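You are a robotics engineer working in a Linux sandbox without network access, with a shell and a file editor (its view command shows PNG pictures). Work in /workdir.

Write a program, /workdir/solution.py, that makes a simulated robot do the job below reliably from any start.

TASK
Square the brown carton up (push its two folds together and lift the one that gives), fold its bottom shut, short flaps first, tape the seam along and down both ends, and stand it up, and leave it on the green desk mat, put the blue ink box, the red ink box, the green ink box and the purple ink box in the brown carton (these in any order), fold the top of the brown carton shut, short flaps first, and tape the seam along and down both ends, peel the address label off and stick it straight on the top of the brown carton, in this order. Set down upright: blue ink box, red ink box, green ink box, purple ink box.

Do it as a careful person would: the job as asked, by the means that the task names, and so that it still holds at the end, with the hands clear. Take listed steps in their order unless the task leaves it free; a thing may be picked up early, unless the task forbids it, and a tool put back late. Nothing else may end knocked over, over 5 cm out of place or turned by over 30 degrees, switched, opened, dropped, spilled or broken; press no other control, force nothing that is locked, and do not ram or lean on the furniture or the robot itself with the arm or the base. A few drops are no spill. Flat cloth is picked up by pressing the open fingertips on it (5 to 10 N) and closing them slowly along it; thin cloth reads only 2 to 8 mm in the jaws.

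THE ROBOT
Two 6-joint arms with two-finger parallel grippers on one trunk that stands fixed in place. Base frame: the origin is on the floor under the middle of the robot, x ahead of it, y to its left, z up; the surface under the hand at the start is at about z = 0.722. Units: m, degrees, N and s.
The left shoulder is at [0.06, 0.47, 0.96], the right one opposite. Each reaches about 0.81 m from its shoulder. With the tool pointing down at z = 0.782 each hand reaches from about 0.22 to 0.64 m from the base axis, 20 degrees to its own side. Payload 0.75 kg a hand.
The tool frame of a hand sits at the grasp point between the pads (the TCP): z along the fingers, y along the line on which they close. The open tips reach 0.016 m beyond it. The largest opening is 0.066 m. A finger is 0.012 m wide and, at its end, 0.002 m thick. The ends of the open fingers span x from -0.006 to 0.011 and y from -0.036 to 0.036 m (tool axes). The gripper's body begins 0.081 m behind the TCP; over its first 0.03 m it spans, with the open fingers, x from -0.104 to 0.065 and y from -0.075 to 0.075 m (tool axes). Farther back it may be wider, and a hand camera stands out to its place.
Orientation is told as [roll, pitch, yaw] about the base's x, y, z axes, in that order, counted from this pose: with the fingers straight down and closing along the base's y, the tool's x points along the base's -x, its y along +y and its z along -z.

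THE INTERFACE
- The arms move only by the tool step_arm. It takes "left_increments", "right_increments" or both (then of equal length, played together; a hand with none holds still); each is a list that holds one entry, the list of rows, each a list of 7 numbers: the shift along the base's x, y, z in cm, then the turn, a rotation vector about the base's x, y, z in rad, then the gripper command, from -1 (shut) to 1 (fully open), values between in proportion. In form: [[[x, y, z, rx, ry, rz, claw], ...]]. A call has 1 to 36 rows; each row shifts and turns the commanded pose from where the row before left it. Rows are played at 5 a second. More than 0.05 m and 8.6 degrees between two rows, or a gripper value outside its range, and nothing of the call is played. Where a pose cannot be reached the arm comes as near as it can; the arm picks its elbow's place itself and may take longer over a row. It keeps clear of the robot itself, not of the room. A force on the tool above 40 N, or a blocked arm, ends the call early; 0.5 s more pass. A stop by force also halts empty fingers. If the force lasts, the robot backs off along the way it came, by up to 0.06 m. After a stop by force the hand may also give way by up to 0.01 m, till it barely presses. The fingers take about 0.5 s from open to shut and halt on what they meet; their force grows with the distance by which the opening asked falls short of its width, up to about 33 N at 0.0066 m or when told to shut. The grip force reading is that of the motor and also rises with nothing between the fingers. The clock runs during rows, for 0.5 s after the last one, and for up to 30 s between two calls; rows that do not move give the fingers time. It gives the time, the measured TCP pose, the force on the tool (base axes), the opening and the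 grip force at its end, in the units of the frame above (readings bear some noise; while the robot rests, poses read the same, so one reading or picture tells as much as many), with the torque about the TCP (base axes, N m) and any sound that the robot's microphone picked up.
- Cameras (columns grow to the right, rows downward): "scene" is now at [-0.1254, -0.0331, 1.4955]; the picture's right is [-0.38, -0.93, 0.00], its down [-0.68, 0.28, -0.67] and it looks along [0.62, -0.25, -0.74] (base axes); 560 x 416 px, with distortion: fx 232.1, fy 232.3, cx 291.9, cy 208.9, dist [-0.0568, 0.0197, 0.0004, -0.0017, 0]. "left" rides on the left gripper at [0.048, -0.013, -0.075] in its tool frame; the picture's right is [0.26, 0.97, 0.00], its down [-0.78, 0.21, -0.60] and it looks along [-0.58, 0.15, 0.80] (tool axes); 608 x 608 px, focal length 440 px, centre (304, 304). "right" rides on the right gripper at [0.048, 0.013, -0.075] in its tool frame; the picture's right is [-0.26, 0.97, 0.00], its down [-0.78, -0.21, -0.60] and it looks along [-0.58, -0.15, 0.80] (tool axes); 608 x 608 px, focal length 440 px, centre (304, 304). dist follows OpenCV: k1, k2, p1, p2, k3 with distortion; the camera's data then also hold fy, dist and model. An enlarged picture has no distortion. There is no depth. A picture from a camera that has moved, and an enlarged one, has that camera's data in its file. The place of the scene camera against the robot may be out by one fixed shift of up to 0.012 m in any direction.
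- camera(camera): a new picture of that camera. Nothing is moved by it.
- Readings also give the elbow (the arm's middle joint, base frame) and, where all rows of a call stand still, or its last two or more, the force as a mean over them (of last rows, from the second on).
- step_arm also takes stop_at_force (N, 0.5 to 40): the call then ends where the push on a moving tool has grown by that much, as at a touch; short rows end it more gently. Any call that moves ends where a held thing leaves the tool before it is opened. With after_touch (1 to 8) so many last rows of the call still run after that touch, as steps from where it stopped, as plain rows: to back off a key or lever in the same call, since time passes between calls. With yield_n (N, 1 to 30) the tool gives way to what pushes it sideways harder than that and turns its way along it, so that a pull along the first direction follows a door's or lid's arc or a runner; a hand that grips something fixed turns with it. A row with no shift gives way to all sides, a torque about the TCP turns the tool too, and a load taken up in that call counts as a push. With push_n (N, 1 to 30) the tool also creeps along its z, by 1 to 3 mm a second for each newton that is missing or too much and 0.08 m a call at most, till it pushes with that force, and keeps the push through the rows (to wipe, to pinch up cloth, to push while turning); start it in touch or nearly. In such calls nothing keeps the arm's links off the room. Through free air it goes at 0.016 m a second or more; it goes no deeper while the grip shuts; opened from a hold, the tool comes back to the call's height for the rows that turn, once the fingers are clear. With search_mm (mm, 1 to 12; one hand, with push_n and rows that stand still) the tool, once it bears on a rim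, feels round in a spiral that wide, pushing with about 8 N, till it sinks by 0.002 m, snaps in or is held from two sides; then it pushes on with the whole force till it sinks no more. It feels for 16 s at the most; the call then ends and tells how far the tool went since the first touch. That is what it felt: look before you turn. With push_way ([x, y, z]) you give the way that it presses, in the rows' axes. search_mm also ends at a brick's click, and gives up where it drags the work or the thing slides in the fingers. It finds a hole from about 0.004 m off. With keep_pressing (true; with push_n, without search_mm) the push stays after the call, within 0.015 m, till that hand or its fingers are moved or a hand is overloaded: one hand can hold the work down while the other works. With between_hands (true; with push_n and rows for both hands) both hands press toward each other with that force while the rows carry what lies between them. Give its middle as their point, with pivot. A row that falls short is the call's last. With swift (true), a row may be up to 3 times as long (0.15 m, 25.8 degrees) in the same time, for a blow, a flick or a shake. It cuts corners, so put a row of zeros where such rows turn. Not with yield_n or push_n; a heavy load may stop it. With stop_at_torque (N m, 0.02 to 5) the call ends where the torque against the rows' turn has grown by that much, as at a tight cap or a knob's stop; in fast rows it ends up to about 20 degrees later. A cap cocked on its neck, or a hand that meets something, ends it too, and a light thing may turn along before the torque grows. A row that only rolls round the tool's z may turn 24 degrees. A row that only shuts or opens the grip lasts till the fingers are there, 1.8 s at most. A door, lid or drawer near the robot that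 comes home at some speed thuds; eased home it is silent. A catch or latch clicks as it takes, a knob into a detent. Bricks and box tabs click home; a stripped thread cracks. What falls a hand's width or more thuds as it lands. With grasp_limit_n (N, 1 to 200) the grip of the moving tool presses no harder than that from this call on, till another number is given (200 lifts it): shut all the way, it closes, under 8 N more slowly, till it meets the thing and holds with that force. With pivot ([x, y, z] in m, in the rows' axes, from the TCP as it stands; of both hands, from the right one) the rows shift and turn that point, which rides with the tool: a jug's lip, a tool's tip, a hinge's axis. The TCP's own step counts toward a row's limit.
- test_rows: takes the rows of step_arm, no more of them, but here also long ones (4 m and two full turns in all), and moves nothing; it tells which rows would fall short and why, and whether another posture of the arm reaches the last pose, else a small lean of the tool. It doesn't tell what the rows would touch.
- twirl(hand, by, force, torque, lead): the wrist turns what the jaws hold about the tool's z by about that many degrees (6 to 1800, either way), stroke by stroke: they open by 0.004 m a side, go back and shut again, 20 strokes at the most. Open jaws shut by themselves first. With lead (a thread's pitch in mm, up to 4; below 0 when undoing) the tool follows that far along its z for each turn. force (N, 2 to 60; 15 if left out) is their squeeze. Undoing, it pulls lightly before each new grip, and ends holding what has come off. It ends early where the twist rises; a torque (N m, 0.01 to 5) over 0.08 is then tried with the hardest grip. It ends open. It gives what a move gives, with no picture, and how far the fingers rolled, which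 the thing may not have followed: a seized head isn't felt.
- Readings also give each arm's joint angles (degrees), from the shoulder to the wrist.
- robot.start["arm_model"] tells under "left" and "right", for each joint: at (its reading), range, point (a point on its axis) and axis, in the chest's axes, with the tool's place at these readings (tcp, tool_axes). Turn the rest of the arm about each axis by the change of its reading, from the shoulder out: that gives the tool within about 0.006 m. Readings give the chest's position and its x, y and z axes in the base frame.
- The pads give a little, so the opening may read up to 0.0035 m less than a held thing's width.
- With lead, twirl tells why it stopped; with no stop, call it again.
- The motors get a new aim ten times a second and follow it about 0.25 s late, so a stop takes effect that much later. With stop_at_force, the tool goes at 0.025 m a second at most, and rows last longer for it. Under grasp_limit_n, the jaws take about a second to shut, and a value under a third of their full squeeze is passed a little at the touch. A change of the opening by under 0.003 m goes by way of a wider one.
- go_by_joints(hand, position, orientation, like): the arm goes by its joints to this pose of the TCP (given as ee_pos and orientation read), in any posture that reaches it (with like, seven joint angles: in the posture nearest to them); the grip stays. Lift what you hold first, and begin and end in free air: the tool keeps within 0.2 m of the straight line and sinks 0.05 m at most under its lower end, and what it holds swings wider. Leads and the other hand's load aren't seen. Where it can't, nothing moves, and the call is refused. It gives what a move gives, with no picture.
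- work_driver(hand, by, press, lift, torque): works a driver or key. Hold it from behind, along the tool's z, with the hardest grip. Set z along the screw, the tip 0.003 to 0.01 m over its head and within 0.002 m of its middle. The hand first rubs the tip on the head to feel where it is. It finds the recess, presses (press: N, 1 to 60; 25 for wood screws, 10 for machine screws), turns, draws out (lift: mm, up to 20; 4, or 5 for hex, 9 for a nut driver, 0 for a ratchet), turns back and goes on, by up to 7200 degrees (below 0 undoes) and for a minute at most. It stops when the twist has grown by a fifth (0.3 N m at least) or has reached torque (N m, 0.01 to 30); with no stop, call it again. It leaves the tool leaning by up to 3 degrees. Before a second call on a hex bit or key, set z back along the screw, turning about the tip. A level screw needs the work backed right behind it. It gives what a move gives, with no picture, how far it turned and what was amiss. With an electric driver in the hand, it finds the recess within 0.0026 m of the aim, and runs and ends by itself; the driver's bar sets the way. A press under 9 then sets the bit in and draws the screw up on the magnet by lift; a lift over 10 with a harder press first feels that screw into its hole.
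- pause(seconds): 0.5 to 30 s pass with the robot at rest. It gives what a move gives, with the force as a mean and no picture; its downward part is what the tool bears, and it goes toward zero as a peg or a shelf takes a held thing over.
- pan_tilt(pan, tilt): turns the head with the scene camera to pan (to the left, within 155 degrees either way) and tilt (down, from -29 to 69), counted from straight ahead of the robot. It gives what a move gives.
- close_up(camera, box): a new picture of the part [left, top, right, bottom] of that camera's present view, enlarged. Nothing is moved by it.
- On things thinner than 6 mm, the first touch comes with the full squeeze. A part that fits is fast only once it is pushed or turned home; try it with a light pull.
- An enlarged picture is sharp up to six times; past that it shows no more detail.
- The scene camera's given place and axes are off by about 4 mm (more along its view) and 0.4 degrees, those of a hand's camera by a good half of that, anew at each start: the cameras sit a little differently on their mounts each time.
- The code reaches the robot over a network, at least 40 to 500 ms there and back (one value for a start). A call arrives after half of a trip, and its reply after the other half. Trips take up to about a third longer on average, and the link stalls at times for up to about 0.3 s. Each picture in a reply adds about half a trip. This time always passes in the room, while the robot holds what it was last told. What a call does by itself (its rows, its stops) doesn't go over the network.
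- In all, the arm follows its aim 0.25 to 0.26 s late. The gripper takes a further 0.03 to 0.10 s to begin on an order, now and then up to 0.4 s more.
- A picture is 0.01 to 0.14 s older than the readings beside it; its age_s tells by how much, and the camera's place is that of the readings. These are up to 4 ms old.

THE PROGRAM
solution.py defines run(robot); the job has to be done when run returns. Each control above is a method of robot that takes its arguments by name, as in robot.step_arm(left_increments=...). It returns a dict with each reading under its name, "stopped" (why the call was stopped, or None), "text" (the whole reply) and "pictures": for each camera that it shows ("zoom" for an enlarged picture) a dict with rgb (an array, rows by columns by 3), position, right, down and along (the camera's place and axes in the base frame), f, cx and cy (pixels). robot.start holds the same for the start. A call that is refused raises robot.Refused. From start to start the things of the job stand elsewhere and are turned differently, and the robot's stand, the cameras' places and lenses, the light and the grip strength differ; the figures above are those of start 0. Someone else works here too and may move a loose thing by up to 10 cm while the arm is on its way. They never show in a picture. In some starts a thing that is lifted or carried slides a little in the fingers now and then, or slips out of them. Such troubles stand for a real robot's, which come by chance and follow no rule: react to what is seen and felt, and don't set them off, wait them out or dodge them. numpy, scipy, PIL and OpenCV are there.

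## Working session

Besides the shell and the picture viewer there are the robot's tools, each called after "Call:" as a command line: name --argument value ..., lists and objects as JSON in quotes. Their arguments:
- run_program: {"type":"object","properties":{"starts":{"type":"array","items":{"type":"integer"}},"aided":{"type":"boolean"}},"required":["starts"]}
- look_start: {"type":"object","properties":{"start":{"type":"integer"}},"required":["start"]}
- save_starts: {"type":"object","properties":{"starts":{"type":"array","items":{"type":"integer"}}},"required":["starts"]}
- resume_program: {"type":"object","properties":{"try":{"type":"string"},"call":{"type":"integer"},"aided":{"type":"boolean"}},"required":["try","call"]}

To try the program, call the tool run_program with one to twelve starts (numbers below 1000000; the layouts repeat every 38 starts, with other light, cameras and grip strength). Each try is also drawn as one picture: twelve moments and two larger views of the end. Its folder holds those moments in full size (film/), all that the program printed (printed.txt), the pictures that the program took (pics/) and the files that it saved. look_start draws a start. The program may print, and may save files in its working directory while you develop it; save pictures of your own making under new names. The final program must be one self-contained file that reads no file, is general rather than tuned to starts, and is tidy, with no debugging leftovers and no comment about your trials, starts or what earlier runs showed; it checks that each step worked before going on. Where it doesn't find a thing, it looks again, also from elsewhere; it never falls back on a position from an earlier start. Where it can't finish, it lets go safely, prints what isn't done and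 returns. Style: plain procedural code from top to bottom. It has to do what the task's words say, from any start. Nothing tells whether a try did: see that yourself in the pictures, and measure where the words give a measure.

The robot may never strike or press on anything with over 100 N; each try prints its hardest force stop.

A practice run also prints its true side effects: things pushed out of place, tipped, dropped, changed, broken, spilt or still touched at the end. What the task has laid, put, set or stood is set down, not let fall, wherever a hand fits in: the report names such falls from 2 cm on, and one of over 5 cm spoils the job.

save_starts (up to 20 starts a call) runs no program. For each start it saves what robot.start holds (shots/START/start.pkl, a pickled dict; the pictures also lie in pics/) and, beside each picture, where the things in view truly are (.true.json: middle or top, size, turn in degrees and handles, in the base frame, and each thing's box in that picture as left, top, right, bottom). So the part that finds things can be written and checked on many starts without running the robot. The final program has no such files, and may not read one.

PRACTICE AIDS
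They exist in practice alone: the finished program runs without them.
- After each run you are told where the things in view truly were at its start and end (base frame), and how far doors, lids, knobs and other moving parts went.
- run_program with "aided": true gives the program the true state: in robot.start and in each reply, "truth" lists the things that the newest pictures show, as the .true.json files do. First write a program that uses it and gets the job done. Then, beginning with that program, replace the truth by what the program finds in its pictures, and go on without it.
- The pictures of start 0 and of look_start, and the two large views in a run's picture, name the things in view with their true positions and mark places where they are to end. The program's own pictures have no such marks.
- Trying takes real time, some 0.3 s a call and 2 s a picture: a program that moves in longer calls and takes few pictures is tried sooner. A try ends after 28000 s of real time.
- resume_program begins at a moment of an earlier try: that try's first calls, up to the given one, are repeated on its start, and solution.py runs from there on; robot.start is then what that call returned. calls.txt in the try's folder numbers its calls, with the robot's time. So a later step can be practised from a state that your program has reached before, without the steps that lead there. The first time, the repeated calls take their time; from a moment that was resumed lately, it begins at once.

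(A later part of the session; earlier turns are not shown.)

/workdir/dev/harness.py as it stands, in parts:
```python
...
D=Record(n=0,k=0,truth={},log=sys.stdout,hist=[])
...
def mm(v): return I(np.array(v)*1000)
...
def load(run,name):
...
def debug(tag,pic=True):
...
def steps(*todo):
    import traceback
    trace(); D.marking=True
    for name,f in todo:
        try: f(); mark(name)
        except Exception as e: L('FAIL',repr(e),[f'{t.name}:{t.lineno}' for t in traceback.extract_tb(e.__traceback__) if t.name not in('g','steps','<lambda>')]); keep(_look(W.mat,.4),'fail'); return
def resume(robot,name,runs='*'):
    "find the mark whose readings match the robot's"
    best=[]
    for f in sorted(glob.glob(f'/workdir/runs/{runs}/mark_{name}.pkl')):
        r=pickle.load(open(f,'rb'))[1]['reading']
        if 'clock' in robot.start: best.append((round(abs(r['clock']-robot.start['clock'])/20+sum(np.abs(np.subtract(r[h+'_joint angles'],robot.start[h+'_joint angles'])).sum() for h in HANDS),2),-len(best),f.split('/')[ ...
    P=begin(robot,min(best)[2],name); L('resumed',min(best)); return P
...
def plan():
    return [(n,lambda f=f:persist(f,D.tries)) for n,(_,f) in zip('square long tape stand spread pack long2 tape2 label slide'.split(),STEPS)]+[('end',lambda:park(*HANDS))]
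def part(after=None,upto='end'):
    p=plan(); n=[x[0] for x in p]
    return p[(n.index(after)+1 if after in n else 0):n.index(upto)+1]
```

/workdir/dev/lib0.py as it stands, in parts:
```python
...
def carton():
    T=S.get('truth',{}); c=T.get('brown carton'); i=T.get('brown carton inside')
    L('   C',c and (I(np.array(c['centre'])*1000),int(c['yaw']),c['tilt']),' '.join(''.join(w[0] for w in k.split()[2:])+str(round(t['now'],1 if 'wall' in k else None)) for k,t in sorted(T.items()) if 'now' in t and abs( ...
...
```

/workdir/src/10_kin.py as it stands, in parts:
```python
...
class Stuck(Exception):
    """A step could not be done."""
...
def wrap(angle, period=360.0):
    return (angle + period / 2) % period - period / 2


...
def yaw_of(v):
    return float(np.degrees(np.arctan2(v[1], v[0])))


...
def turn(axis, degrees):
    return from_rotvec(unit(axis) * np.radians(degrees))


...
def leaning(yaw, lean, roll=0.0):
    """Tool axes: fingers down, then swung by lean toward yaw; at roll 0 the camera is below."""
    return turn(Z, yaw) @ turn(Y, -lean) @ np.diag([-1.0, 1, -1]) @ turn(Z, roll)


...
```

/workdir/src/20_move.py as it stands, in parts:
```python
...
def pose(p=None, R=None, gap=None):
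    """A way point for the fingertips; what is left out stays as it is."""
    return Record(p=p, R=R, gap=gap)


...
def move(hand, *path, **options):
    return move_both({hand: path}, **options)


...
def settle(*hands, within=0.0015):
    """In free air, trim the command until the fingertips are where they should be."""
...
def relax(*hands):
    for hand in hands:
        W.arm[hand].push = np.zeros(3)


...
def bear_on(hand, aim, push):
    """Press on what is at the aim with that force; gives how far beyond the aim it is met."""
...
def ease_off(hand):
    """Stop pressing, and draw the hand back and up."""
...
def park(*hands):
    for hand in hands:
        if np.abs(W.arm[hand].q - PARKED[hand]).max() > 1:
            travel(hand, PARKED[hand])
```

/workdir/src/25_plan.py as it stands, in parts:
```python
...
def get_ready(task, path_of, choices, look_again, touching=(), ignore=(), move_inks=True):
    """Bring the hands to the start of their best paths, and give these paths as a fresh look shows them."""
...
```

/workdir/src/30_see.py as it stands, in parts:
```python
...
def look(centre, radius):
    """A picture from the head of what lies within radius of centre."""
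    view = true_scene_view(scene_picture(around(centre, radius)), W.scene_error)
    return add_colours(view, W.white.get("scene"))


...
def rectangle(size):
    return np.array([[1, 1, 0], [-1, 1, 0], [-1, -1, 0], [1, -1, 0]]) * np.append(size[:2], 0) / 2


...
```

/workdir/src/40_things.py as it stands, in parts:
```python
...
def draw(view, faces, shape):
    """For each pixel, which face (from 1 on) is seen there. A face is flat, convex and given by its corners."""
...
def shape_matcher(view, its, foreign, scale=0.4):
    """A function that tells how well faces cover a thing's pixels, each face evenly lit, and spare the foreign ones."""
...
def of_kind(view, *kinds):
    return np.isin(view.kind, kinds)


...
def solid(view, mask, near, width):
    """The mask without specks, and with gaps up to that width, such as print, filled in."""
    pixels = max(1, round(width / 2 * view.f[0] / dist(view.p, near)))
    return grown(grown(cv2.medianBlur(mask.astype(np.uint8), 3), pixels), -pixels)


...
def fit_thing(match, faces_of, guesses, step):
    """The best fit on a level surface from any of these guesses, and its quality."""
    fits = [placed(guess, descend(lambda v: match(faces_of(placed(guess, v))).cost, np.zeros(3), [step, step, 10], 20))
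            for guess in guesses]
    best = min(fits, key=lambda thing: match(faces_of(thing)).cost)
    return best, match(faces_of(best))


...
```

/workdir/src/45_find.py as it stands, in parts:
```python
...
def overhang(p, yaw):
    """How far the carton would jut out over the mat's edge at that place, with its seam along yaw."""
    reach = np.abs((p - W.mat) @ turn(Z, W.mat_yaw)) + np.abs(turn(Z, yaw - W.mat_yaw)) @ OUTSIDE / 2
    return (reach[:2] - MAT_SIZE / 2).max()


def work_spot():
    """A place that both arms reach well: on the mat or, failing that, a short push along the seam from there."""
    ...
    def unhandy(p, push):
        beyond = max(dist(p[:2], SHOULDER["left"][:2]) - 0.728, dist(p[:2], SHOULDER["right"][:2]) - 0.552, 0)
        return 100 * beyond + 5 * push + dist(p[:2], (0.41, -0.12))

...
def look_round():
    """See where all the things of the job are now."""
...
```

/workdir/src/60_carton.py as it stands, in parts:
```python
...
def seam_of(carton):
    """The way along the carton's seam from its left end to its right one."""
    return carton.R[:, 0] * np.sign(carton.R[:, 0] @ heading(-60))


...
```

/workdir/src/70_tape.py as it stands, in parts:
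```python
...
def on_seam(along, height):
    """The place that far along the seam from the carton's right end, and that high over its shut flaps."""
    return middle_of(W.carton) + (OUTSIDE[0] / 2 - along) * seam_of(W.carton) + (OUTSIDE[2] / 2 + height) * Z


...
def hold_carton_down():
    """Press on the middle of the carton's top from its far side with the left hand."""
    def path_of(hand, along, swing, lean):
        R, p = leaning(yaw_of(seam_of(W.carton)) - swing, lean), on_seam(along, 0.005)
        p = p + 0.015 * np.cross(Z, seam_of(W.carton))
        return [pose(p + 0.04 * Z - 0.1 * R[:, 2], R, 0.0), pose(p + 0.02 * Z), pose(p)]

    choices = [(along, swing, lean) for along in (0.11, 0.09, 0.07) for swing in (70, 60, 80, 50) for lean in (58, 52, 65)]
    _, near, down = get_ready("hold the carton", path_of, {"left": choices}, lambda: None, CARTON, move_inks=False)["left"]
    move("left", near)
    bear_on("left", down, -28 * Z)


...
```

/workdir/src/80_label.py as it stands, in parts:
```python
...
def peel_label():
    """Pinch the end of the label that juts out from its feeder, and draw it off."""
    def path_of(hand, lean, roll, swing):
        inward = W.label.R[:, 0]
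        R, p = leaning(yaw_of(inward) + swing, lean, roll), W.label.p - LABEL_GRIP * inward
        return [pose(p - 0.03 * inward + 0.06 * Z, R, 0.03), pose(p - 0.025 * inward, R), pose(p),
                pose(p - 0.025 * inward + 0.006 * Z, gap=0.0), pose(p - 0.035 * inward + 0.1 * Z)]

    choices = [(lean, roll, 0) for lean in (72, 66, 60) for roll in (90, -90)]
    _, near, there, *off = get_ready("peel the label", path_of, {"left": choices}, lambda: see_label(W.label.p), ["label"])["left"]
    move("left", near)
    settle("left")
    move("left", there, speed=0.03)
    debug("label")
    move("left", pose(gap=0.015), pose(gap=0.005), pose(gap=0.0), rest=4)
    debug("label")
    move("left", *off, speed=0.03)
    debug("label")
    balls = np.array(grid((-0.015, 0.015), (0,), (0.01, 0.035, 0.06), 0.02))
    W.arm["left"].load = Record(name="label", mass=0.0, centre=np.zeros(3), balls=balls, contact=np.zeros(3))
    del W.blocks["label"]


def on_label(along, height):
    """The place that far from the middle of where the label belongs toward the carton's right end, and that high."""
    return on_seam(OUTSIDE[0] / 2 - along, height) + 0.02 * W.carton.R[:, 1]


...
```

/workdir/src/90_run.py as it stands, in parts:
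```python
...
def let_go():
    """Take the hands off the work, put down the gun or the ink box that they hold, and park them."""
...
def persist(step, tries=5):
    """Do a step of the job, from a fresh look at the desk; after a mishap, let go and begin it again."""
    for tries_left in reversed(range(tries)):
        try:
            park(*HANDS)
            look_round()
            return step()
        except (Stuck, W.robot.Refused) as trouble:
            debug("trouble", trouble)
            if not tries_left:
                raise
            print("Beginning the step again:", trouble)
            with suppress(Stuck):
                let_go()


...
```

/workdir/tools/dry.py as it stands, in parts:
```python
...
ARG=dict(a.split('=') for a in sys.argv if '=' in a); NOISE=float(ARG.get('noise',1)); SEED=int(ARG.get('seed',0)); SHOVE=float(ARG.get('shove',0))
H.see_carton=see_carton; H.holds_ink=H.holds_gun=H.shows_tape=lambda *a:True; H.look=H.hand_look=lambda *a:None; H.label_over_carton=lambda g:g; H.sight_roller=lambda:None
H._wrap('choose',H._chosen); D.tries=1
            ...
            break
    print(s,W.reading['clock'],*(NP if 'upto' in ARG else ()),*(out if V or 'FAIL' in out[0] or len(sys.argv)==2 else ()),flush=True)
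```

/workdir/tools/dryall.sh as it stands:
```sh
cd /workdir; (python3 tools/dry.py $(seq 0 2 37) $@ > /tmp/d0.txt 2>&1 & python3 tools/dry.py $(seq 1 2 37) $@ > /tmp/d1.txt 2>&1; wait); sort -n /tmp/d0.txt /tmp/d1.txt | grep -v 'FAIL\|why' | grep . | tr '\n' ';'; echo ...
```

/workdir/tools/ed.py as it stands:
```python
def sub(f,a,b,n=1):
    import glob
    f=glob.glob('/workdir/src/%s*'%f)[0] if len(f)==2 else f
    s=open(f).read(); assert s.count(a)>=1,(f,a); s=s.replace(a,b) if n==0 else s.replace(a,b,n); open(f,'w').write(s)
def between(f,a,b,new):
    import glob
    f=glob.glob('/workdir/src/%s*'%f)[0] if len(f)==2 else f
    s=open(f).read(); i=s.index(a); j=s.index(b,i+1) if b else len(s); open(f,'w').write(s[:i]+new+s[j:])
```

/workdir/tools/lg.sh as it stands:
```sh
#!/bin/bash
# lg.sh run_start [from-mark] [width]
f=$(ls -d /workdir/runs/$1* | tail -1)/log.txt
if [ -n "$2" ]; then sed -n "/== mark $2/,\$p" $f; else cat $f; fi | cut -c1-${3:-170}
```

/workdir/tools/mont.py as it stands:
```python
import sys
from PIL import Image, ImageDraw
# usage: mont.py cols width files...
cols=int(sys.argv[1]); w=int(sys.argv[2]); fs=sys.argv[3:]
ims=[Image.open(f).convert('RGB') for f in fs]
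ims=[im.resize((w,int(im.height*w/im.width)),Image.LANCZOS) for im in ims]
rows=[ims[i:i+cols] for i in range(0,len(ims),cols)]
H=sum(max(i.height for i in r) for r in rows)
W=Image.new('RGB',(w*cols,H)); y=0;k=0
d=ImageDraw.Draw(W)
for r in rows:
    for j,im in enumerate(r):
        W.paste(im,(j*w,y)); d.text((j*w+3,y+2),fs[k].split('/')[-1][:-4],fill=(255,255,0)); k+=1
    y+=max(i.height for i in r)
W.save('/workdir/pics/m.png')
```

```bash
cd /workdir && grep -H 'mark tape ' runs/06[45]*/log.txt; cat > solution.py <<'E'
exec(open('/workdir/dev/harness.py').read())
def run(robot):
    P=resume(robot,'tape','065*'); D.tags={'label'}; D.tries=1
    steps(('label',lambda:persist(stick_label,1)))
E
sleep 200; cat /tmp/d0.txt /tmp/d1.txt | cut -c1-330 | grep -A1 FAIL
```

```text
runs/064_start44/log.txt:== mark tape call 477 t 1070.2
runs/064_start46/log.txt:== mark tape call 480 t 1065.0
runs/064_start52/log.txt:== mark tape call 298 t 601.7
runs/064_start59/log.txt:== mark tape call 595 t 1271.2
runs/065_start39/log.txt:== mark tape call 395 t 868.4
runs/065_start40/log.txt:== mark tape call 342 t 710.3
runs/065_start49/log.txt:== mark tape call 410 t 936.6
runs/065_start50/log.txt:== mark tape call 431 t 867.2
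runs/065_start64/log.txt:== mark tape call 426 t 961.7
11 1344 FAIL tape2 there is no room to hold the carton persist:60 tape_seam:211 lay_tape:175 hold_carton_down:141 get_ready:84 
    why l (0.11,70,58)reach (0.11,70,52)reach (0.11,70,65)reach (0.11,60,58)reach (0.11,60,52)reach (0.11,60,65)limit (0.11,80,58)reach (0.11,80,52)reach (0.11,80,65)reach (0.11,50,58)mate-0.8 (0.11,50,52)mate-1.1 (0.11,50,65)mate-0.3 (0.09,70,58)reach (0.09,70
--
25 663 FAIL spread there is no room to bend the flaps persist:60 spread_flaps:46 fold_flaps:81 bend_flaps:35 get_ready:84 
    why r (0,0,1)reach (0,0,-1)reach (0,20,1)reach (0,20,-1)reach (0,-20,1)J62.6 (0,-20,-1)(1, 3)3.1 (0,35,1)reach (0,35,-1)reach (0,-35,1)(1, 3)2.2 (0,-35,-1)(1, 3)2.1 (0,48,1)reach (0,48,-1)reach (0,-48,1)(1, 3)0.4 (0,-48,-1)(1, 3)0.2
```

```bash
cd /workdir && tail -8 /tmp/bash_jobs.1000/30cd5c46cb23/stdout | cut -c1-420; grep '^298 ' runs/064_start52/calls.txt; sed -i "s/'065\*'/'064*'/" solution.py
```

```text
    why r (30,90,0)gun-0.8 (30,-90,0)gun-0.9 (25,90,0)gun-0.4 (25,-90,0)gun-0.4 (36,90,0)gun-1.4 (36,-90,0)gun-1.4 (30,90,-15)gun-0.1 (30,-90,-15)gun-0.2 (25,90,-15)gun0.2 (25,-90,-15)gun0.3 (36,90,-1
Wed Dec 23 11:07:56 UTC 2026
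0 1502;1 1476;2 1428;3 1393;4 1597;5 1493;6 1459;7 1490;8 1506;9 1458;10 1606;12 1523;13 1540;14 1475;15 1548;16 1465;17 1505;18 1447;19 1473;20 1465;21 1573;22 1536;23 1627;24 1502;26 1450;27 1421;28 1491;29 1585;30 1483;31 1584;32 1446;33 1557;34 1677;35 1442;36 1598;37 1484;
11 1344 FAIL tape2 there is no room to hold the carton persist:60 tape_seam:211 lay_tape:175 hold_carton_down:141 get_ready:84 
    why l (0.11,70,58)reach (0.11,70,52)reach (0.11,70,65)reach (0.11,60,58)reach (0.11,60,52)reach (0.11,60,65)limit (0.11,80,58)reach (0.11,80,52)reach (0.11,80,65)reach (0.11,50,58)mate-0.8 (0.11,5
25 663 FAIL spread there is no room to bend the flaps persist:60 spread_flaps:46 fold_flaps:81 bend_flaps:35 get_ready:84 
    why r (0,0,1)reach (0,0,-1)reach (0,20,1)reach (0,20,-1)reach (0,-20,1)J62.6 (0,-20,-1)(1, 3)3.1 (0,35,1)reach (0,35,-1)reach (0,-35,1)(1, 3)2.2 (0,-35,-1)(1, 3)2.1 (0,48,1)reach (0,48,-1)reach (0
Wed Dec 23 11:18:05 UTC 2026
298 601.7 s pause
```

Call:
resume_program --try "064_start52" --call 298 --aided true

```text
start 52: the program ran to its end; ended at 788 s after 110 calls; force stops 0; side effects: none; picture: runs/066_start52/film.png
truly, at the start (base frame, m): brown carton middle [0.363, -0.078, 0.724], turned -82.0 degrees; green desk mat top [0.42, -0.09, 0.722], turned -90.0 degrees; blue ink box middle [0.369, 0.221, 0.751], turned 24.0 degrees; brown carton inside top [0.313, -0.085, 0.795], turned -82.0 degrees; red ink box middle [0.29, 0.213, 0.751], turned 25.0 degrees; green ink box middle [0.283, 0.141, 0.751], turned -5.0 degrees; purple ink box middle [0.437, 0.224, 0.751], turned -88.0 degrees; address label middle [0.499, 0.223, 0.795], turned -85.0 degrees; brown carton left bottom flap middle [0.272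, -0.06, 0.73], turned to 0.0 degrees (shut 90.0, open 0.0); brown carton front bottom flap middle [0.272, -0.091, 0.724], turned to 0.0 degrees (shut 90.0, open 0.0); brown carton left wall middle [0.358, -0.048, 0.73], turned to 2.0 degrees (shut 90.0, open 0.0); label feeder middle [0.539, 0.227, 0.757], turned -85.0 degrees; brown carton back bottom flap middle [0.291, -0.229, 0.733], turned to 0.0 degrees (shut 90.0, open 0.0); brown carton back wall middle [0.382, -0.217, 0.733], turned to 178.0 degrees (shut 90.0, open 0.0); brown carton left top flap middle [0.445, -0.036, 0.73], turned to 0.0 degrees (shut 90.0, open 0.0); brown carton front top flap middle [0.453, -0.065, 0.724], turned to 0.0 degrees (shut 90.0, open 0.0)
truly, at the end (base frame, m): brown carton middle [0.359, -0.193, 0.848], turned -33.0 degrees; blue ink box middle [0.317, 0.285, 0.751], turned 0.0 degrees; brown carton inside top [0.397, -0.132, 0.898], turned -33.0 degrees; red ink box middle [0.379, 0.282, 0.751], turned -90.0 degrees; green ink box middle [0.265, 0.285, 0.751], turned -90.0 degrees; purple ink box middle [0.44, 0.285, 0.751], turned -111.0 degrees; address label middle [0.393, -0.148, 0.906], turned -121.0 degrees
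truly, parts that move: brown carton left bottom flap turns from 90 (shut) to 0 (open) degrees: 0 at the start, 0 to 143.1 on the way, 90 at the end; brown carton front bottom flap turns from 90 (shut) to 0 (open) degrees: 0 at the start, -1.7 to 90.4 on the way, 90.3 at the end; brown carton left wall turns from 90 (shut) to 0 (open) degrees: 2 at the start, 2 to 135 on the way, 89.9 at the end; brown carton back bottom flap turns from 90 (shut) to 0 (open) degrees: 0 at the start, -2.2 to 90.4 on the way, 90.2 at the end; brown carton back wall turns from 90 (shut) to 0 (open) degrees: 178 at the start, 45 to 178 on the way, 90.1 at the end; brown carton left top flap turns from 90 (shut) to 0 (open) degrees: 0 at the start, 0 to 0 on the way, 0 at the end; brown carton front top flap turns from 90 (shut) to 0 (open) degrees: 0 at the start, -2.7 to 8.9 on the way, -0.7 at the end; brown carton back top flap turns from 90 (shut) to 0 (open) degrees: 0 at the start, -1.2 to 3.7 on the way, 1.5 at the end
```

```bash
cd /workdir; tools/lg.sh 066
```

```text
resumed (0.0, -2, '064_start52')
300 carton 397 -132 -32 no truth q 74 3 1 x1
301 red tape gun 473 -405 749 
302 blue ink box 371 221 751 err 1 0 0 y1 tilt0
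303 red ink box 292 213 751 err 0 0 0 y0 tilt0
304 green ink box 267 285 751 err 1 0 0 y0 tilt0
305 purple ink box 439 224 751 err 1 0 0 y-1 tilt0
305 choose peel_label l(72,90,0) r0.45 0s
305 choose path_to_ink l(0,0,0.066) r1.00 0s
307 blue ink box 373 224 751 err 3 3 0 y1 tilt0
311 choose set_ink_down l(322 285 751,0,0.085) r0.93 0s
318 blue ink box 321 286 751 err 3 1 0 y1 tilt0
318 choose path_to_ink l(1,0,0.066) r1.00 0s
320 red ink box 291 215 751 err -1 2 0 y0 tilt0
325 choose set_ink_down l(377 285 751,0,0.085) r0.93 0s
334 red ink box 383 283 751 err 3 1 0 y0 tilt0
334 choose path_to_ink l(3,0,0.066) r1.00 0s
336 purple ink box 441 225 751 err 3 1 0 y1 tilt0
341 choose set_ink_down l(443 285 751,-20,0.085) r0.93 0s
348 purple ink box 444 285 751 err 3 0 0 y-0 tilt0
348 choose peel_label l(72,90,0) r1.00 0s
352 address label 501 223 795 err 1 0 0 y0 tilt0
356 label 500 224 795 y5.0 t0 z 794 796 l e -1 0 -1 F -3 4 4 | r e -1 1 0 F 0 0 0 |
358 label 501 223 799 y6.0 t0 z 795 803 l e 0 -1 6 F -10 6 15 | r e -1 1 0 F -1 -1 0 |
360 label 464 219 879 y6.0 t24 z 863 896 l e 0 -2 -1 F 3 -5 -5 | r e -1 1 0 F 2 0 -1 |
== mark peel call 361 t 721.8
361 choose lay_label l(62) r1.00 0s
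363 carton 399 -131 -31 err 1 1 -1 y1.3 t0 skew 88/90 flaps 89 88 90 89 / 91 90 91 90 (- 1 - -) q 47 3 1 x1
368 label 403 -156 964 y-31.0 t34 z 941 987 l e 0 0 1 F 0 -2 -3 | r e -1 1 0 F 0 0 0 |
369 label 5 -2 0 y1.3 q 0.49 0.00
371 label 403 -157 943 y-31.0 t34 z 920 966 l e 1 0 4 F -1 -1 3 | r e -1 1 0 F 0 -1 1 |
373 label 397 -151 928 y-31.0 t33 z 905 951 l e 2 0 4 F 4 -14 -3 | r e -1 1 0 F -1 0 0 |
375 label 395 -150 922 y-31.0 t21 z 905 938 l e 2 0 6 F 1 -4 1 | r e -1 1 0 F 0 1 -1 |
377 label 396 -149 912 y-31.0 t1 z 905 919 l e 3 0 6 F -1 1 5 | r e -1 1 0 F -1 0 0 |
== mark lay call 378 t 742.1
378 choose press_label r(25,130,180) r0.71 0s
382 bear 0 0 0
383 label 396 -149 912 y-31.0 t0 z 905 919 l e 3 0 6 F -2 5 6 | r e -1 -2 -2 F 3 0 16 |
385 bear 0 0 0
386 label 396 -149 912 y-31.0 t0 z 905 919 l e 3 0 6 F -1 4 6 | r e 0 -4 -2 F -1 -2 14 |
388 bear 0 0 0
389 label 397 -149 912 y-31.0 t0 z 905 919 l e 5 1 6 F -1 6 7 | r e 0 -3 -2 F 0 -3 18 |
391 label 396 -147 909 y-31.0 t0 z 905 913 l e 3 1 0 F 1 -2 -3 | r e 1 -1 -2 F 1 -1 15 |
393 label 396 -147 908 y-31.0 t0 z 905 910 l e 2 0 4 F 4 -10 -4 | r e 1 -1 -2 F 1 -1 15 |
398 bear 0 0 0
399 label 397 -146 906 y-31.0 t0 z 905 906 l e 0 -2 -1 F 5 0 3 | r e 0 -2 -2 F 0 0 14 |
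401 bear 0 0 0
402 label 397 -146 906 y-31.0 t0 z 905 906 l e -1 -2 -1 F 4 1 2 | r e 0 -2 -2 F 0 -1 14 |
406 label 395 -148 906 y-31.0 t0 z 905 907 l e -1 -1 -1 F 4 -1 1 | r e -1 -1 1 F 3 -1 0 |
407 label 5 2 0 y0.5 q 1.00 0.00
== mark label call 408 t 788.2
```

```bash
cd /workdir && d=runs/066_start52; python3 tools/mont.py 3 400 $d/s*_356_label.png $d/s*_358_label.png $d/s*_360_label.png $d/s*_369_*.png $d/s*_377_label.png $d/s*_389_label.png $d/s*_393_label.png $d/s*_402_label.png $d/s*_407_*.png
```

```text
(no output)
```

View /workdir/pics/m.png

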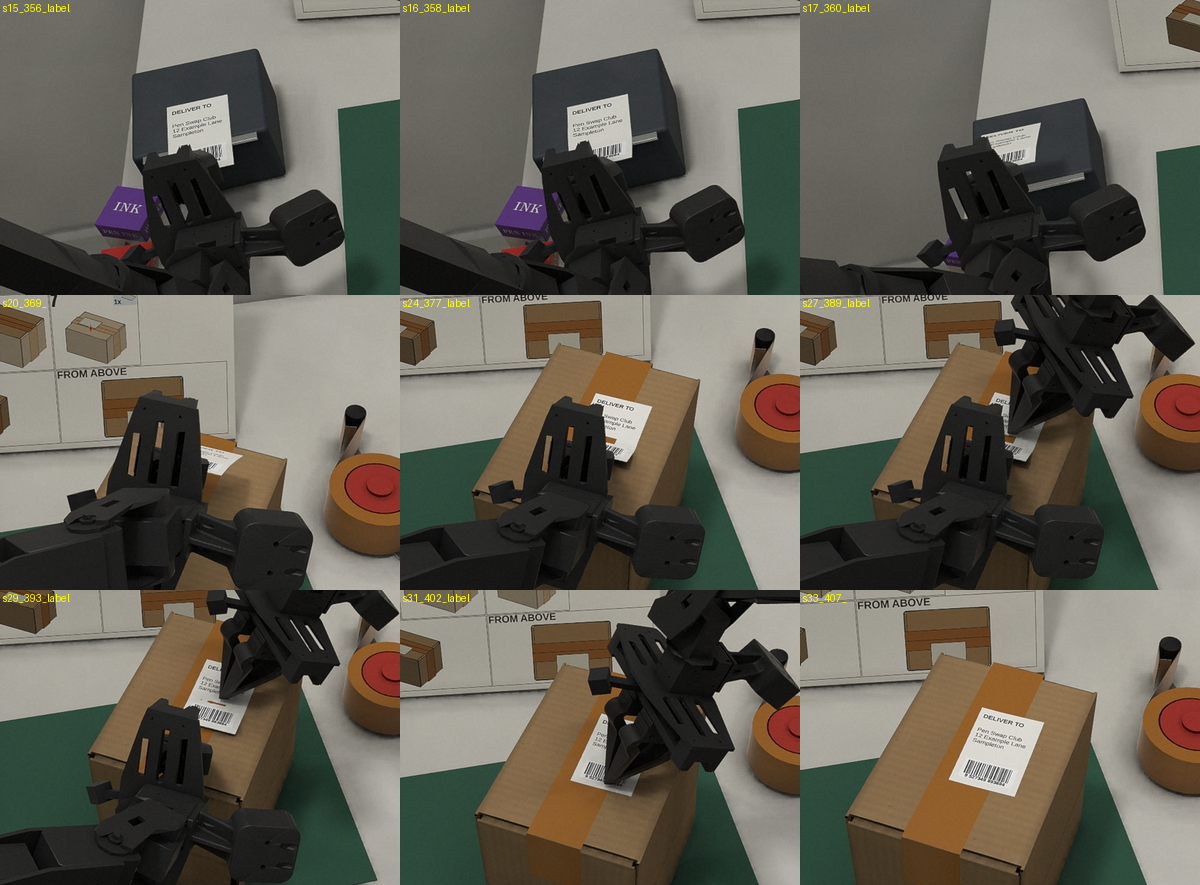

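```bash
cd /workdir
cat > /tmp/e.py <<'E'
from ed import *
sub('70','''    def path_of(hand, along, swing, lean):
        R, p = leaning(yaw_of(seam_of(W.carton)) - swing, lean), on_seam(along, 0.005)
        p = p + 0.015 * np.cross''','''    def path_of(hand, across, along, swing, lean):
        R, p = leaning(yaw_of(seam_of(W.carton)) - swing, lean), on_seam(along, 0.005)
        p = p + across * np.cross''')
sub('70','[(along, swing, lean) for along in (0.11, 0.09, 0.07) for swing in (70, 60, 80, 50) for lean in (58, 52, 65)]','list(product((0.015, 0.045), (0.11, 0.09, 0.07), (70, 60, 80, 52, 44), (58, 52, 65)))')
sub('80','W.label.p - LABEL_GRIP * inward\n','W.label.p - LABEL_GRIP * inward + 0.003 * Z\n')
between('80','def on_label',None,'''def on_label(along, across, height):
    """The place that far from the middle of where the label belongs: toward the right end, sideways and up."""
    return on_seam(OUTSIDE[0] / 2 - along, height) + (0.02 + across) * W.carton.R[:, 1]


def label_over_carton(p, slope, share):
    """By how many degrees the label is askew, if the head sees that share of it before the carton's top; else None."""
    view, yaw = look(p, 0.12), yaw_of(seam_of(W.carton))
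    paper = solid(view, (view.kind == WHITE) & (view.light > 0.55), p, 0.016)
    top = draw(view, [on_seam(OUTSIDE[0] / 2, 0) + rectangle(INSIDE - 0.008) @ W.carton.R.T], paper.shape) > 0
    match = shape_matcher(view, paper & top, of_kind(view, CARD, TAPE), 1.0)
    label, quality = fit_thing(match, label_faces, [Record(p=p, R=turn(Z, yaw) @ turn(Y, slope))], 0.006)
    debug("label", f"{mm(label.p - p)} y{wrap(yaw_of(label.R[:, 0]) - yaw):.1f} q {quality.seen:.2f} {quality.wrong:.2f}")
    return wrap(yaw_of(label.R[:, 0]) - yaw) if quality.seen > share and quality.wrong < 0.1 else None


def lay_label():
    """Lay the label on the carton, free end first; the left hand still holds the other end."""
    def path_of(hand, lean):
        R, length = leaning(yaw_of(seam_of(W.carton)), lean, roll), LABEL[0] / 2 + LABEL_GRIP
        arc = [on_label(LABEL[0] / 2 - length * cos(slope), 0, length * sin(slope) + 0.004) for slope in (40, 27, 14, 0)]
        return [pose(p, R, 0.0) for p in (arc[0] + 0.025 * Z, *arc)]

    def askew(share):
        return label_over_carton(path[1].p + LABEL_GRIP * (cos(34) * seam_of(W.carton) - sin(34) * Z), 34, share)

    roll = 90 * np.sign(W.arm["left"].R[2, 1] * leaning(0, 90, 90)[2, 1])
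    path = get_ready("lay the label", path_of, {"left": [(62,), (66,), (57,), (70,)]}, see_carton, CARTON)["left"]
    move("left", *path[:2], speed=0.05)
    settle("left")
    debug("label")
    if askew(0.1) is None:
        W.arm["left"].load = None
        raise Stuck("the address label is not in the fingers")
    off = askew(0.45) or 0.0
    spin = turn(Z, -off * (abs(off) > 3))
    move("left", *(pose(aim.p, spin @ aim.R) for aim in path[1:]), speed=0.025, rest=1)
    debug("label")
    W.arm["left"].push = -0.5 * Z


def press_label(places):
    """Press on these places of the label with the right fingertips."""
    for place in places:
        move("right", pose(on_label(*place, 0.014)), speed=0.05)
        bear_on("right", pose(on_label(*place, 0.002)), -14 * Z)
        relax("right")
        move("right", pose(on_label(*place, 0.014)), speed=0.05)


def stick_label():
    def path_of(hand, swing, lean, roll):
        R = leaning(yaw_of(seam_of(W.carton)) + swing, lean, roll)
        return [pose(on_label(0.034, 0, height), R, 0.0) for height in (0.06, 0.012, 0.003)]

    if label_over_carton(on_label(0, 0, 0), 0, 0.4) is None:
        if not W.arm["left"].load:
            peel_label()
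        lay_label()
    get_ready("press the label", path_of, {"right": list(product((130, 110, 90), (25, 35), (0, 180)))}, lambda: None, CARTON)
    settle("right")
    press_label([(0.034, 0), (0.017, 0)])
    move("right", pose(on_label(0, 0, 0.014)), speed=0.05)
    bear_on("right", pose(on_label(0, 0, 0.002)), -14 * Z)
    debug("label")
    if W.arm["left"].load:  # The right hand holds the label down while the left fingers come off its glue.
        relax("left")
        W.arm["left"].load, p = None, W.arm["left"].p + 0.004 * Z
        move("left", pose(p, gap=0.01), rest=2)
        move("left", pose(p - 0.04 * seam_of(W.carton)), speed=0.02)
        debug("label")
        ease_off("left")
        park("left")
    relax("right")
    move("right", pose(on_label(0, 0, 0.014)), speed=0.05)
    press_label([(-0.017, 0), (-0.034, 0), *((along * way, 0.018 * way) for way in (1, -1) for along in (-0.034, 0, 0.034))])
    ease_off("right")
    park("right")
    debug("label")
    if label_over_carton(on_label(0, 0, 0), 0, 0.85) is None:
        raise Stuck("the address label does not lie on the carton")
''')
sub('90','''        try:
            park(*HANDS)
            look_round()
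            return step()
        except (Stuck, W.robot.Refused) as trouble:
            debug("trouble", trouble)
            if not tries_left:
                raise
            print("Beginning the step again:", trouble)
            with suppress(Stuck):
                let_go()
''','''        try:
            if attempt:
                let_go()
            park(*HANDS)
            look_round()
            return step()
        except (Stuck, W.robot.Refused) as trouble:
            debug("trouble", trouble)
            if attempt == tries - 1:
                raise
            print("Beginning the step again:", trouble)
''')
sub('90','for tries_left in reversed(range(tries)):','for attempt in range(tries):')
sub('80','    del W.blocks["label"]\n','')
sub('45','- 0.728,','- 0.722,'); sub('45','- 0.552,','- 0.542,')
sub('tools/dry.py','H.label_over_carton=lambda g:g','H.label_over_carton=lambda p,s,share:None if share==.4 else 0.')
sub('tools/dry.py',"print(s,W.reading['clock'],","print(s,W.reading['clock'],*((mm(W.spot[:2]),'ov',round(1000*overhang(W.spot,TAPING_YAW))) if 'spot' in ARG else ()),")
E
PYTHONPATH=tools python3 /tmp/e.py; python3 - <<'E'
import sys; sys.path.insert(0,'/workdir/dev')
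from harness import *
import json
M={}
for s in range(38):
    T={}
    for f in glob.glob(f'/workdir/shots/{s}/pics/*.true.json'):
        t=json.load(open(f)); T.update({x['name']:x for x in (t if isinstance(t,list) else t['things'])})
    M.setdefault(tuple(T['green desk mat']['top']),[]).append(s)
for m in sorted(M):
    W.mat=np.array(m); W.mat_yaw=0; p=work_spot(); print(m,mm(p),round(1000*overhang(p,TAPING_YAW)),M[m])
E
(for k in 1 2 3; do python3 tools/dry.py 11 34 seed=$k; done > /tmp/a.txt & for k in 1 2 3; do python3 tools/dry.py 25 2 seed=$k; done >/tmp/b.txt; wait); cat /tmp/a.txt /tmp/b.txt | cut -c1-330
```

```text
(0.37, -0.19, 0.722) 382 -122 722 -11 [8]
(0.42, -0.24, 0.722) 400 -166 722 -3 [21, 26]
(0.42, -0.19, 0.722) 410 -122 722 -13 [0, 3, 7, 9, 17, 22, 31, 35, 36]
(0.42, -0.14, 0.722) 410 -120 722 -13 [5, 6]
(0.42, -0.09, 0.722) 410 -122 722 -13 [1, 12, 14, 24, 27, 28, 37]
(0.47, -0.24, 0.722) 425 -150 722 22 [4, 19, 29, 30]
(0.47, -0.19, 0.722) 458 -122 722 -11 [33]
(0.47, -0.14, 0.722) 458 -120 722 -11 [2, 10, 13, 15, 16, 20, 23, 32]
(0.47, -0.09, 0.722) 458 -122 722 -11 [18]
(0.52, -0.24, 0.722) 450 -133 722 47 [11, 34]
(0.52, -0.09, 0.722) 471 -121 722 26 [25]
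11 1560
34 1667
11 1556
34 1647
11 1577
34 1666
25 1190 FAIL long2 there is no room to bend the flaps persist:62 shut_top:29 bend_flaps:35 get_ready:84 
    why r (50,0,1)reach (50,0,-1)reach (50,20,1)reach (50,20,-1)reach (50,-20,1)reach (50,-20,-1)reach (50,35,1)reach (50,35,-1)reach (50,-35,1)reach (50,-35,-1)reach (50,48,1)reach (50,48,-1)reach (50,-48,1)(1, 3)-2.4 (50,-48,-1)(1, 3)-1.8
2 1582
25 1238 FAIL long2 there is no room to bend the flaps persist:62 shut_top:29 bend_flaps:35 get_ready:84 
    why r (50,0,1)reach (50,0,-1)reach (50,20,1)reach (50,20,-1)reach (50,-20,1)reach (50,-20,-1)reach (50,35,1)reach (50,35,-1)reach (50,-35,1)limit (50,-35,-1)limit (50,48,1)reach (50,48,-1)reach (50,-48,1)(1, 3)-2.5 (50,-48,-1)(1, 3)-1.8
2 1455
25 1643
2 1457
```

```bash
cd /workdir && wc -l src/*.py && cat solution.py && cat src/90_run.py
```

```text
   238 src/10_kin.py
   326 src/20_move.py
    97 src/25_plan.py
   270 src/30_see.py
   331 src/40_things.py
   110 src/45_find.py
   162 src/50_inks.py
   203 src/60_carton.py
   110 src/65_flaps.py
   217 src/70_tape.py
    86 src/75_pack.py
   108 src/80_label.py
    89 src/90_run.py
  2347 total
exec(open('/workdir/dev/harness.py').read())
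def run(robot):
    P=resume(robot,'tape','064*'); D.tags={'label'}; D.tries=1
    steps(('label',lambda:persist(stick_label,1)))
# ---------------------------------------------------------------- the job

def shut_bottom():
    place = np.array([min(W.spot[0], 0.44), max(W.spot[1], -0.12), MAT_Z])
    stand_carton(BOTTOM, place)
    debug("mark", "up")
    if flap_angles(LONG).max() < 25:
        fold_flaps(SHORT, 160, 160, 0.47)
    debug("mark", "short")
    if abs(yaw_of(seam_of(W.carton)) - TAPING_YAW) > 9 or dist(W.carton.p[:2], place[:2]) > 0.04:
        carry(place, TAPING_YAW)
    debug("mark", "yaw")
    fold_flaps(LONG, 90, 90, 0.42)


def tape_bottom():
    shut_bottom()
    tape_seam()


def stand_up():
    stand_carton(TOP, np.array([np.clip(W.spot[0], W.mat[0] - 0.04, W.mat[0] + 0.04), *W.mat[1:]]))
    drag_carton(W.spot, TAPING_YAW)


def shut_top():
    if flap_angles(LONG).max() < 25:
        fold_flaps(LONG, -105, -105, 0.47)
        release_flaps(SHORT, bend_flaps(SHORT, {"left": 125, "right": 160}, see_carton))
        debug("mark", "short2")
        fold_flaps_in_turn()
    fold_flaps(LONG, 90, 90, 0.36)


def let_go():
    """Take the hands off the work, put down the gun or the ink box that they hold, and park them."""
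    for hand in ("right", "left"):
        arm = W.arm[hand]
        if arm.load and arm.load.name != "label" and jaw_gap(hand) < 0.01:
            arm.load = None
        if not arm.load and jaw_gap(hand) > arm.gap + 0.001:
            set_jaws(hand, min(jaw_gap(hand) + 0.012, OPEN), grasp_limit_n=200)
        if np.abs(arm.q - PARKED[hand]).max() > 1:
            ease_off(hand)
    park(*(hand for hand in HANDS if not W.arm[hand].load))
    for hand, arm in W.arm.items():
        if arm.load and arm.load.name == "gun":
            put_gun_back()
        elif arm.load and arm.load.name in INKS:
            set_ink_down(hand, [(p, yaw, 0.085) for p in free_places(0.04) for yaw in range(0, 360, 90)])
        park(hand)


def persist(step, tries=5):
    """Do a step of the job, from a fresh look at the desk; after a mishap, let go and begin it again."""
    for attempt in range(tries):
        try:
            if attempt:
                let_go()
            park(*HANDS)
            look_round()
            return step()
        except (Stuck, W.robot.Refused) as trouble:
            debug("trouble", trouble)
            if attempt == tries - 1:
                raise
            print("Beginning the step again:", trouble)


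STEPS = [("square the carton up", square_up), ("fold its bottom shut", shut_bottom), ("tape its bottom", tape_bottom),
         ("stand it up", stand_up), ("open its top", spread_flaps), ("put the ink boxes in", pack_inks),
         ("fold its top shut", shut_top), ("tape its top", tape_seam), ("stick the label on", stick_label),
         ("leave it on the mat", slide_onto_mat)]


def run(robot):
    to_do = list(STEPS)
    try:
        wake_up(robot)
        survey()
        while to_do:
            persist(to_do[0][1])
            del to_do[0]
        park(*HANDS)
        print("The job is done.")
    except (Stuck, robot.Refused) as trouble:
        print("Stopped: %s. Not done: %s." % (trouble, "; ".join(name for name, _ in to_do) or "park the hands"))
        with suppress(Stuck, robot.Refused):
            let_go()
```

Call:
resume_program --try "064_start52" --call 298 --aided true

```text
start 52: the program ran to its end; ended at 818 s after 132 calls; force stops 0; side effects: none; picture: runs/067_start52/film.png
truly, at the start (base frame, m): brown carton middle [0.363, -0.078, 0.724], turned -82.0 degrees; green desk mat top [0.42, -0.09, 0.722], turned -90.0 degrees; blue ink box middle [0.369, 0.221, 0.751], turned 24.0 degrees; brown carton inside top [0.313, -0.085, 0.795], turned -82.0 degrees; red ink box middle [0.29, 0.213, 0.751], turned 25.0 degrees; green ink box middle [0.283, 0.141, 0.751], turned -5.0 degrees; purple ink box middle [0.437, 0.224, 0.751], turned -88.0 degrees; address label middle [0.499, 0.223, 0.795], turned -85.0 degrees; brown carton left bottom flap middle [0.272, -0.06, 0.73], turned to 0.0 degrees (shut 90.0, open 0.0); brown carton front bottom flap middle [0.272, -0.091, 0.724], turned to 0.0 degrees (shut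 90.0, open 0.0); brown carton left wall middle [0.358, -0.048, 0.73], turned to 2.0 degrees (shut 90.0, open 0.0); label feeder middle [0.539, 0.227, 0.757], turned -85.0 degrees; brown carton back bottom flap middle [0.291, -0.229, 0.733], turned to 0.0 degrees (shut 90.0, open 0.0); brown carton back wall middle [0.382, -0.217, 0.733], turned to 178.0 degrees (shut 90.0, open 0.0); brown carton left top flap middle [0.445, -0.036, 0.73], turned to 0.0 degrees (shut 90.0, open 0.0); brown carton front top flap middle [0.453, -0.065, 0.724], turned to 0.0 degrees (shut 90.0, open 0.0)
truly, at the end (base frame, m): brown carton middle [0.359, -0.191, 0.848], turned -33.0 degrees; blue ink box middle [0.318, 0.283, 0.751], turned -1.0 degrees; brown carton inside top [0.397, -0.13, 0.898], turned -33.0 degrees; red ink box middle [0.376, 0.285, 0.751], turned -90.0 degrees; green ink box middle [0.265, 0.285, 0.751], turned -90.0 degrees; purple ink box middle [0.429, 0.284, 0.751], turned -90.0 degrees; address label middle [0.391, -0.147, 0.906], turned -122.0 degrees
truly, parts that move: brown carton left bottom flap turns from 90 (shut) to 0 (open) degrees: 0 at the start, 0 to 91.3 on the way, 90 at the end; brown carton front bottom flap turns from 90 (shut) to 0 (open) degrees: 0 at the start, 0 to 90.4 on the way, 90.3 at the end; brown carton left wall turns from 90 (shut) to 0 (open) degrees: 2 at the start, 2 to 89.9 on the way, 89.9 at the end; brown carton back bottom flap turns from 90 (shut) to 0 (open) degrees: 0 at the start, 0 to 90.4 on the way, 90.1 at the end; brown carton back wall turns from 90 (shut) to 0 (open) degrees: 178 at the start, 90.1 to 178 on the way, 90.1 at the end; brown carton left top flap turns from 90 (shut) to 0 (open) degrees: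 0 at the start, 0 to 0 on the way, 0 at the end; brown carton front top flap turns from 90 (shut) to 0 (open) degrees: 0 at the start, -3.3 to 1.3 on the way, -0.6 at the end; brown carton right bottom flap turns from 90 (shut) to 0 (open) degrees: 91.3 at the start, 90 to 91.3 on the way, 90 at the end
```

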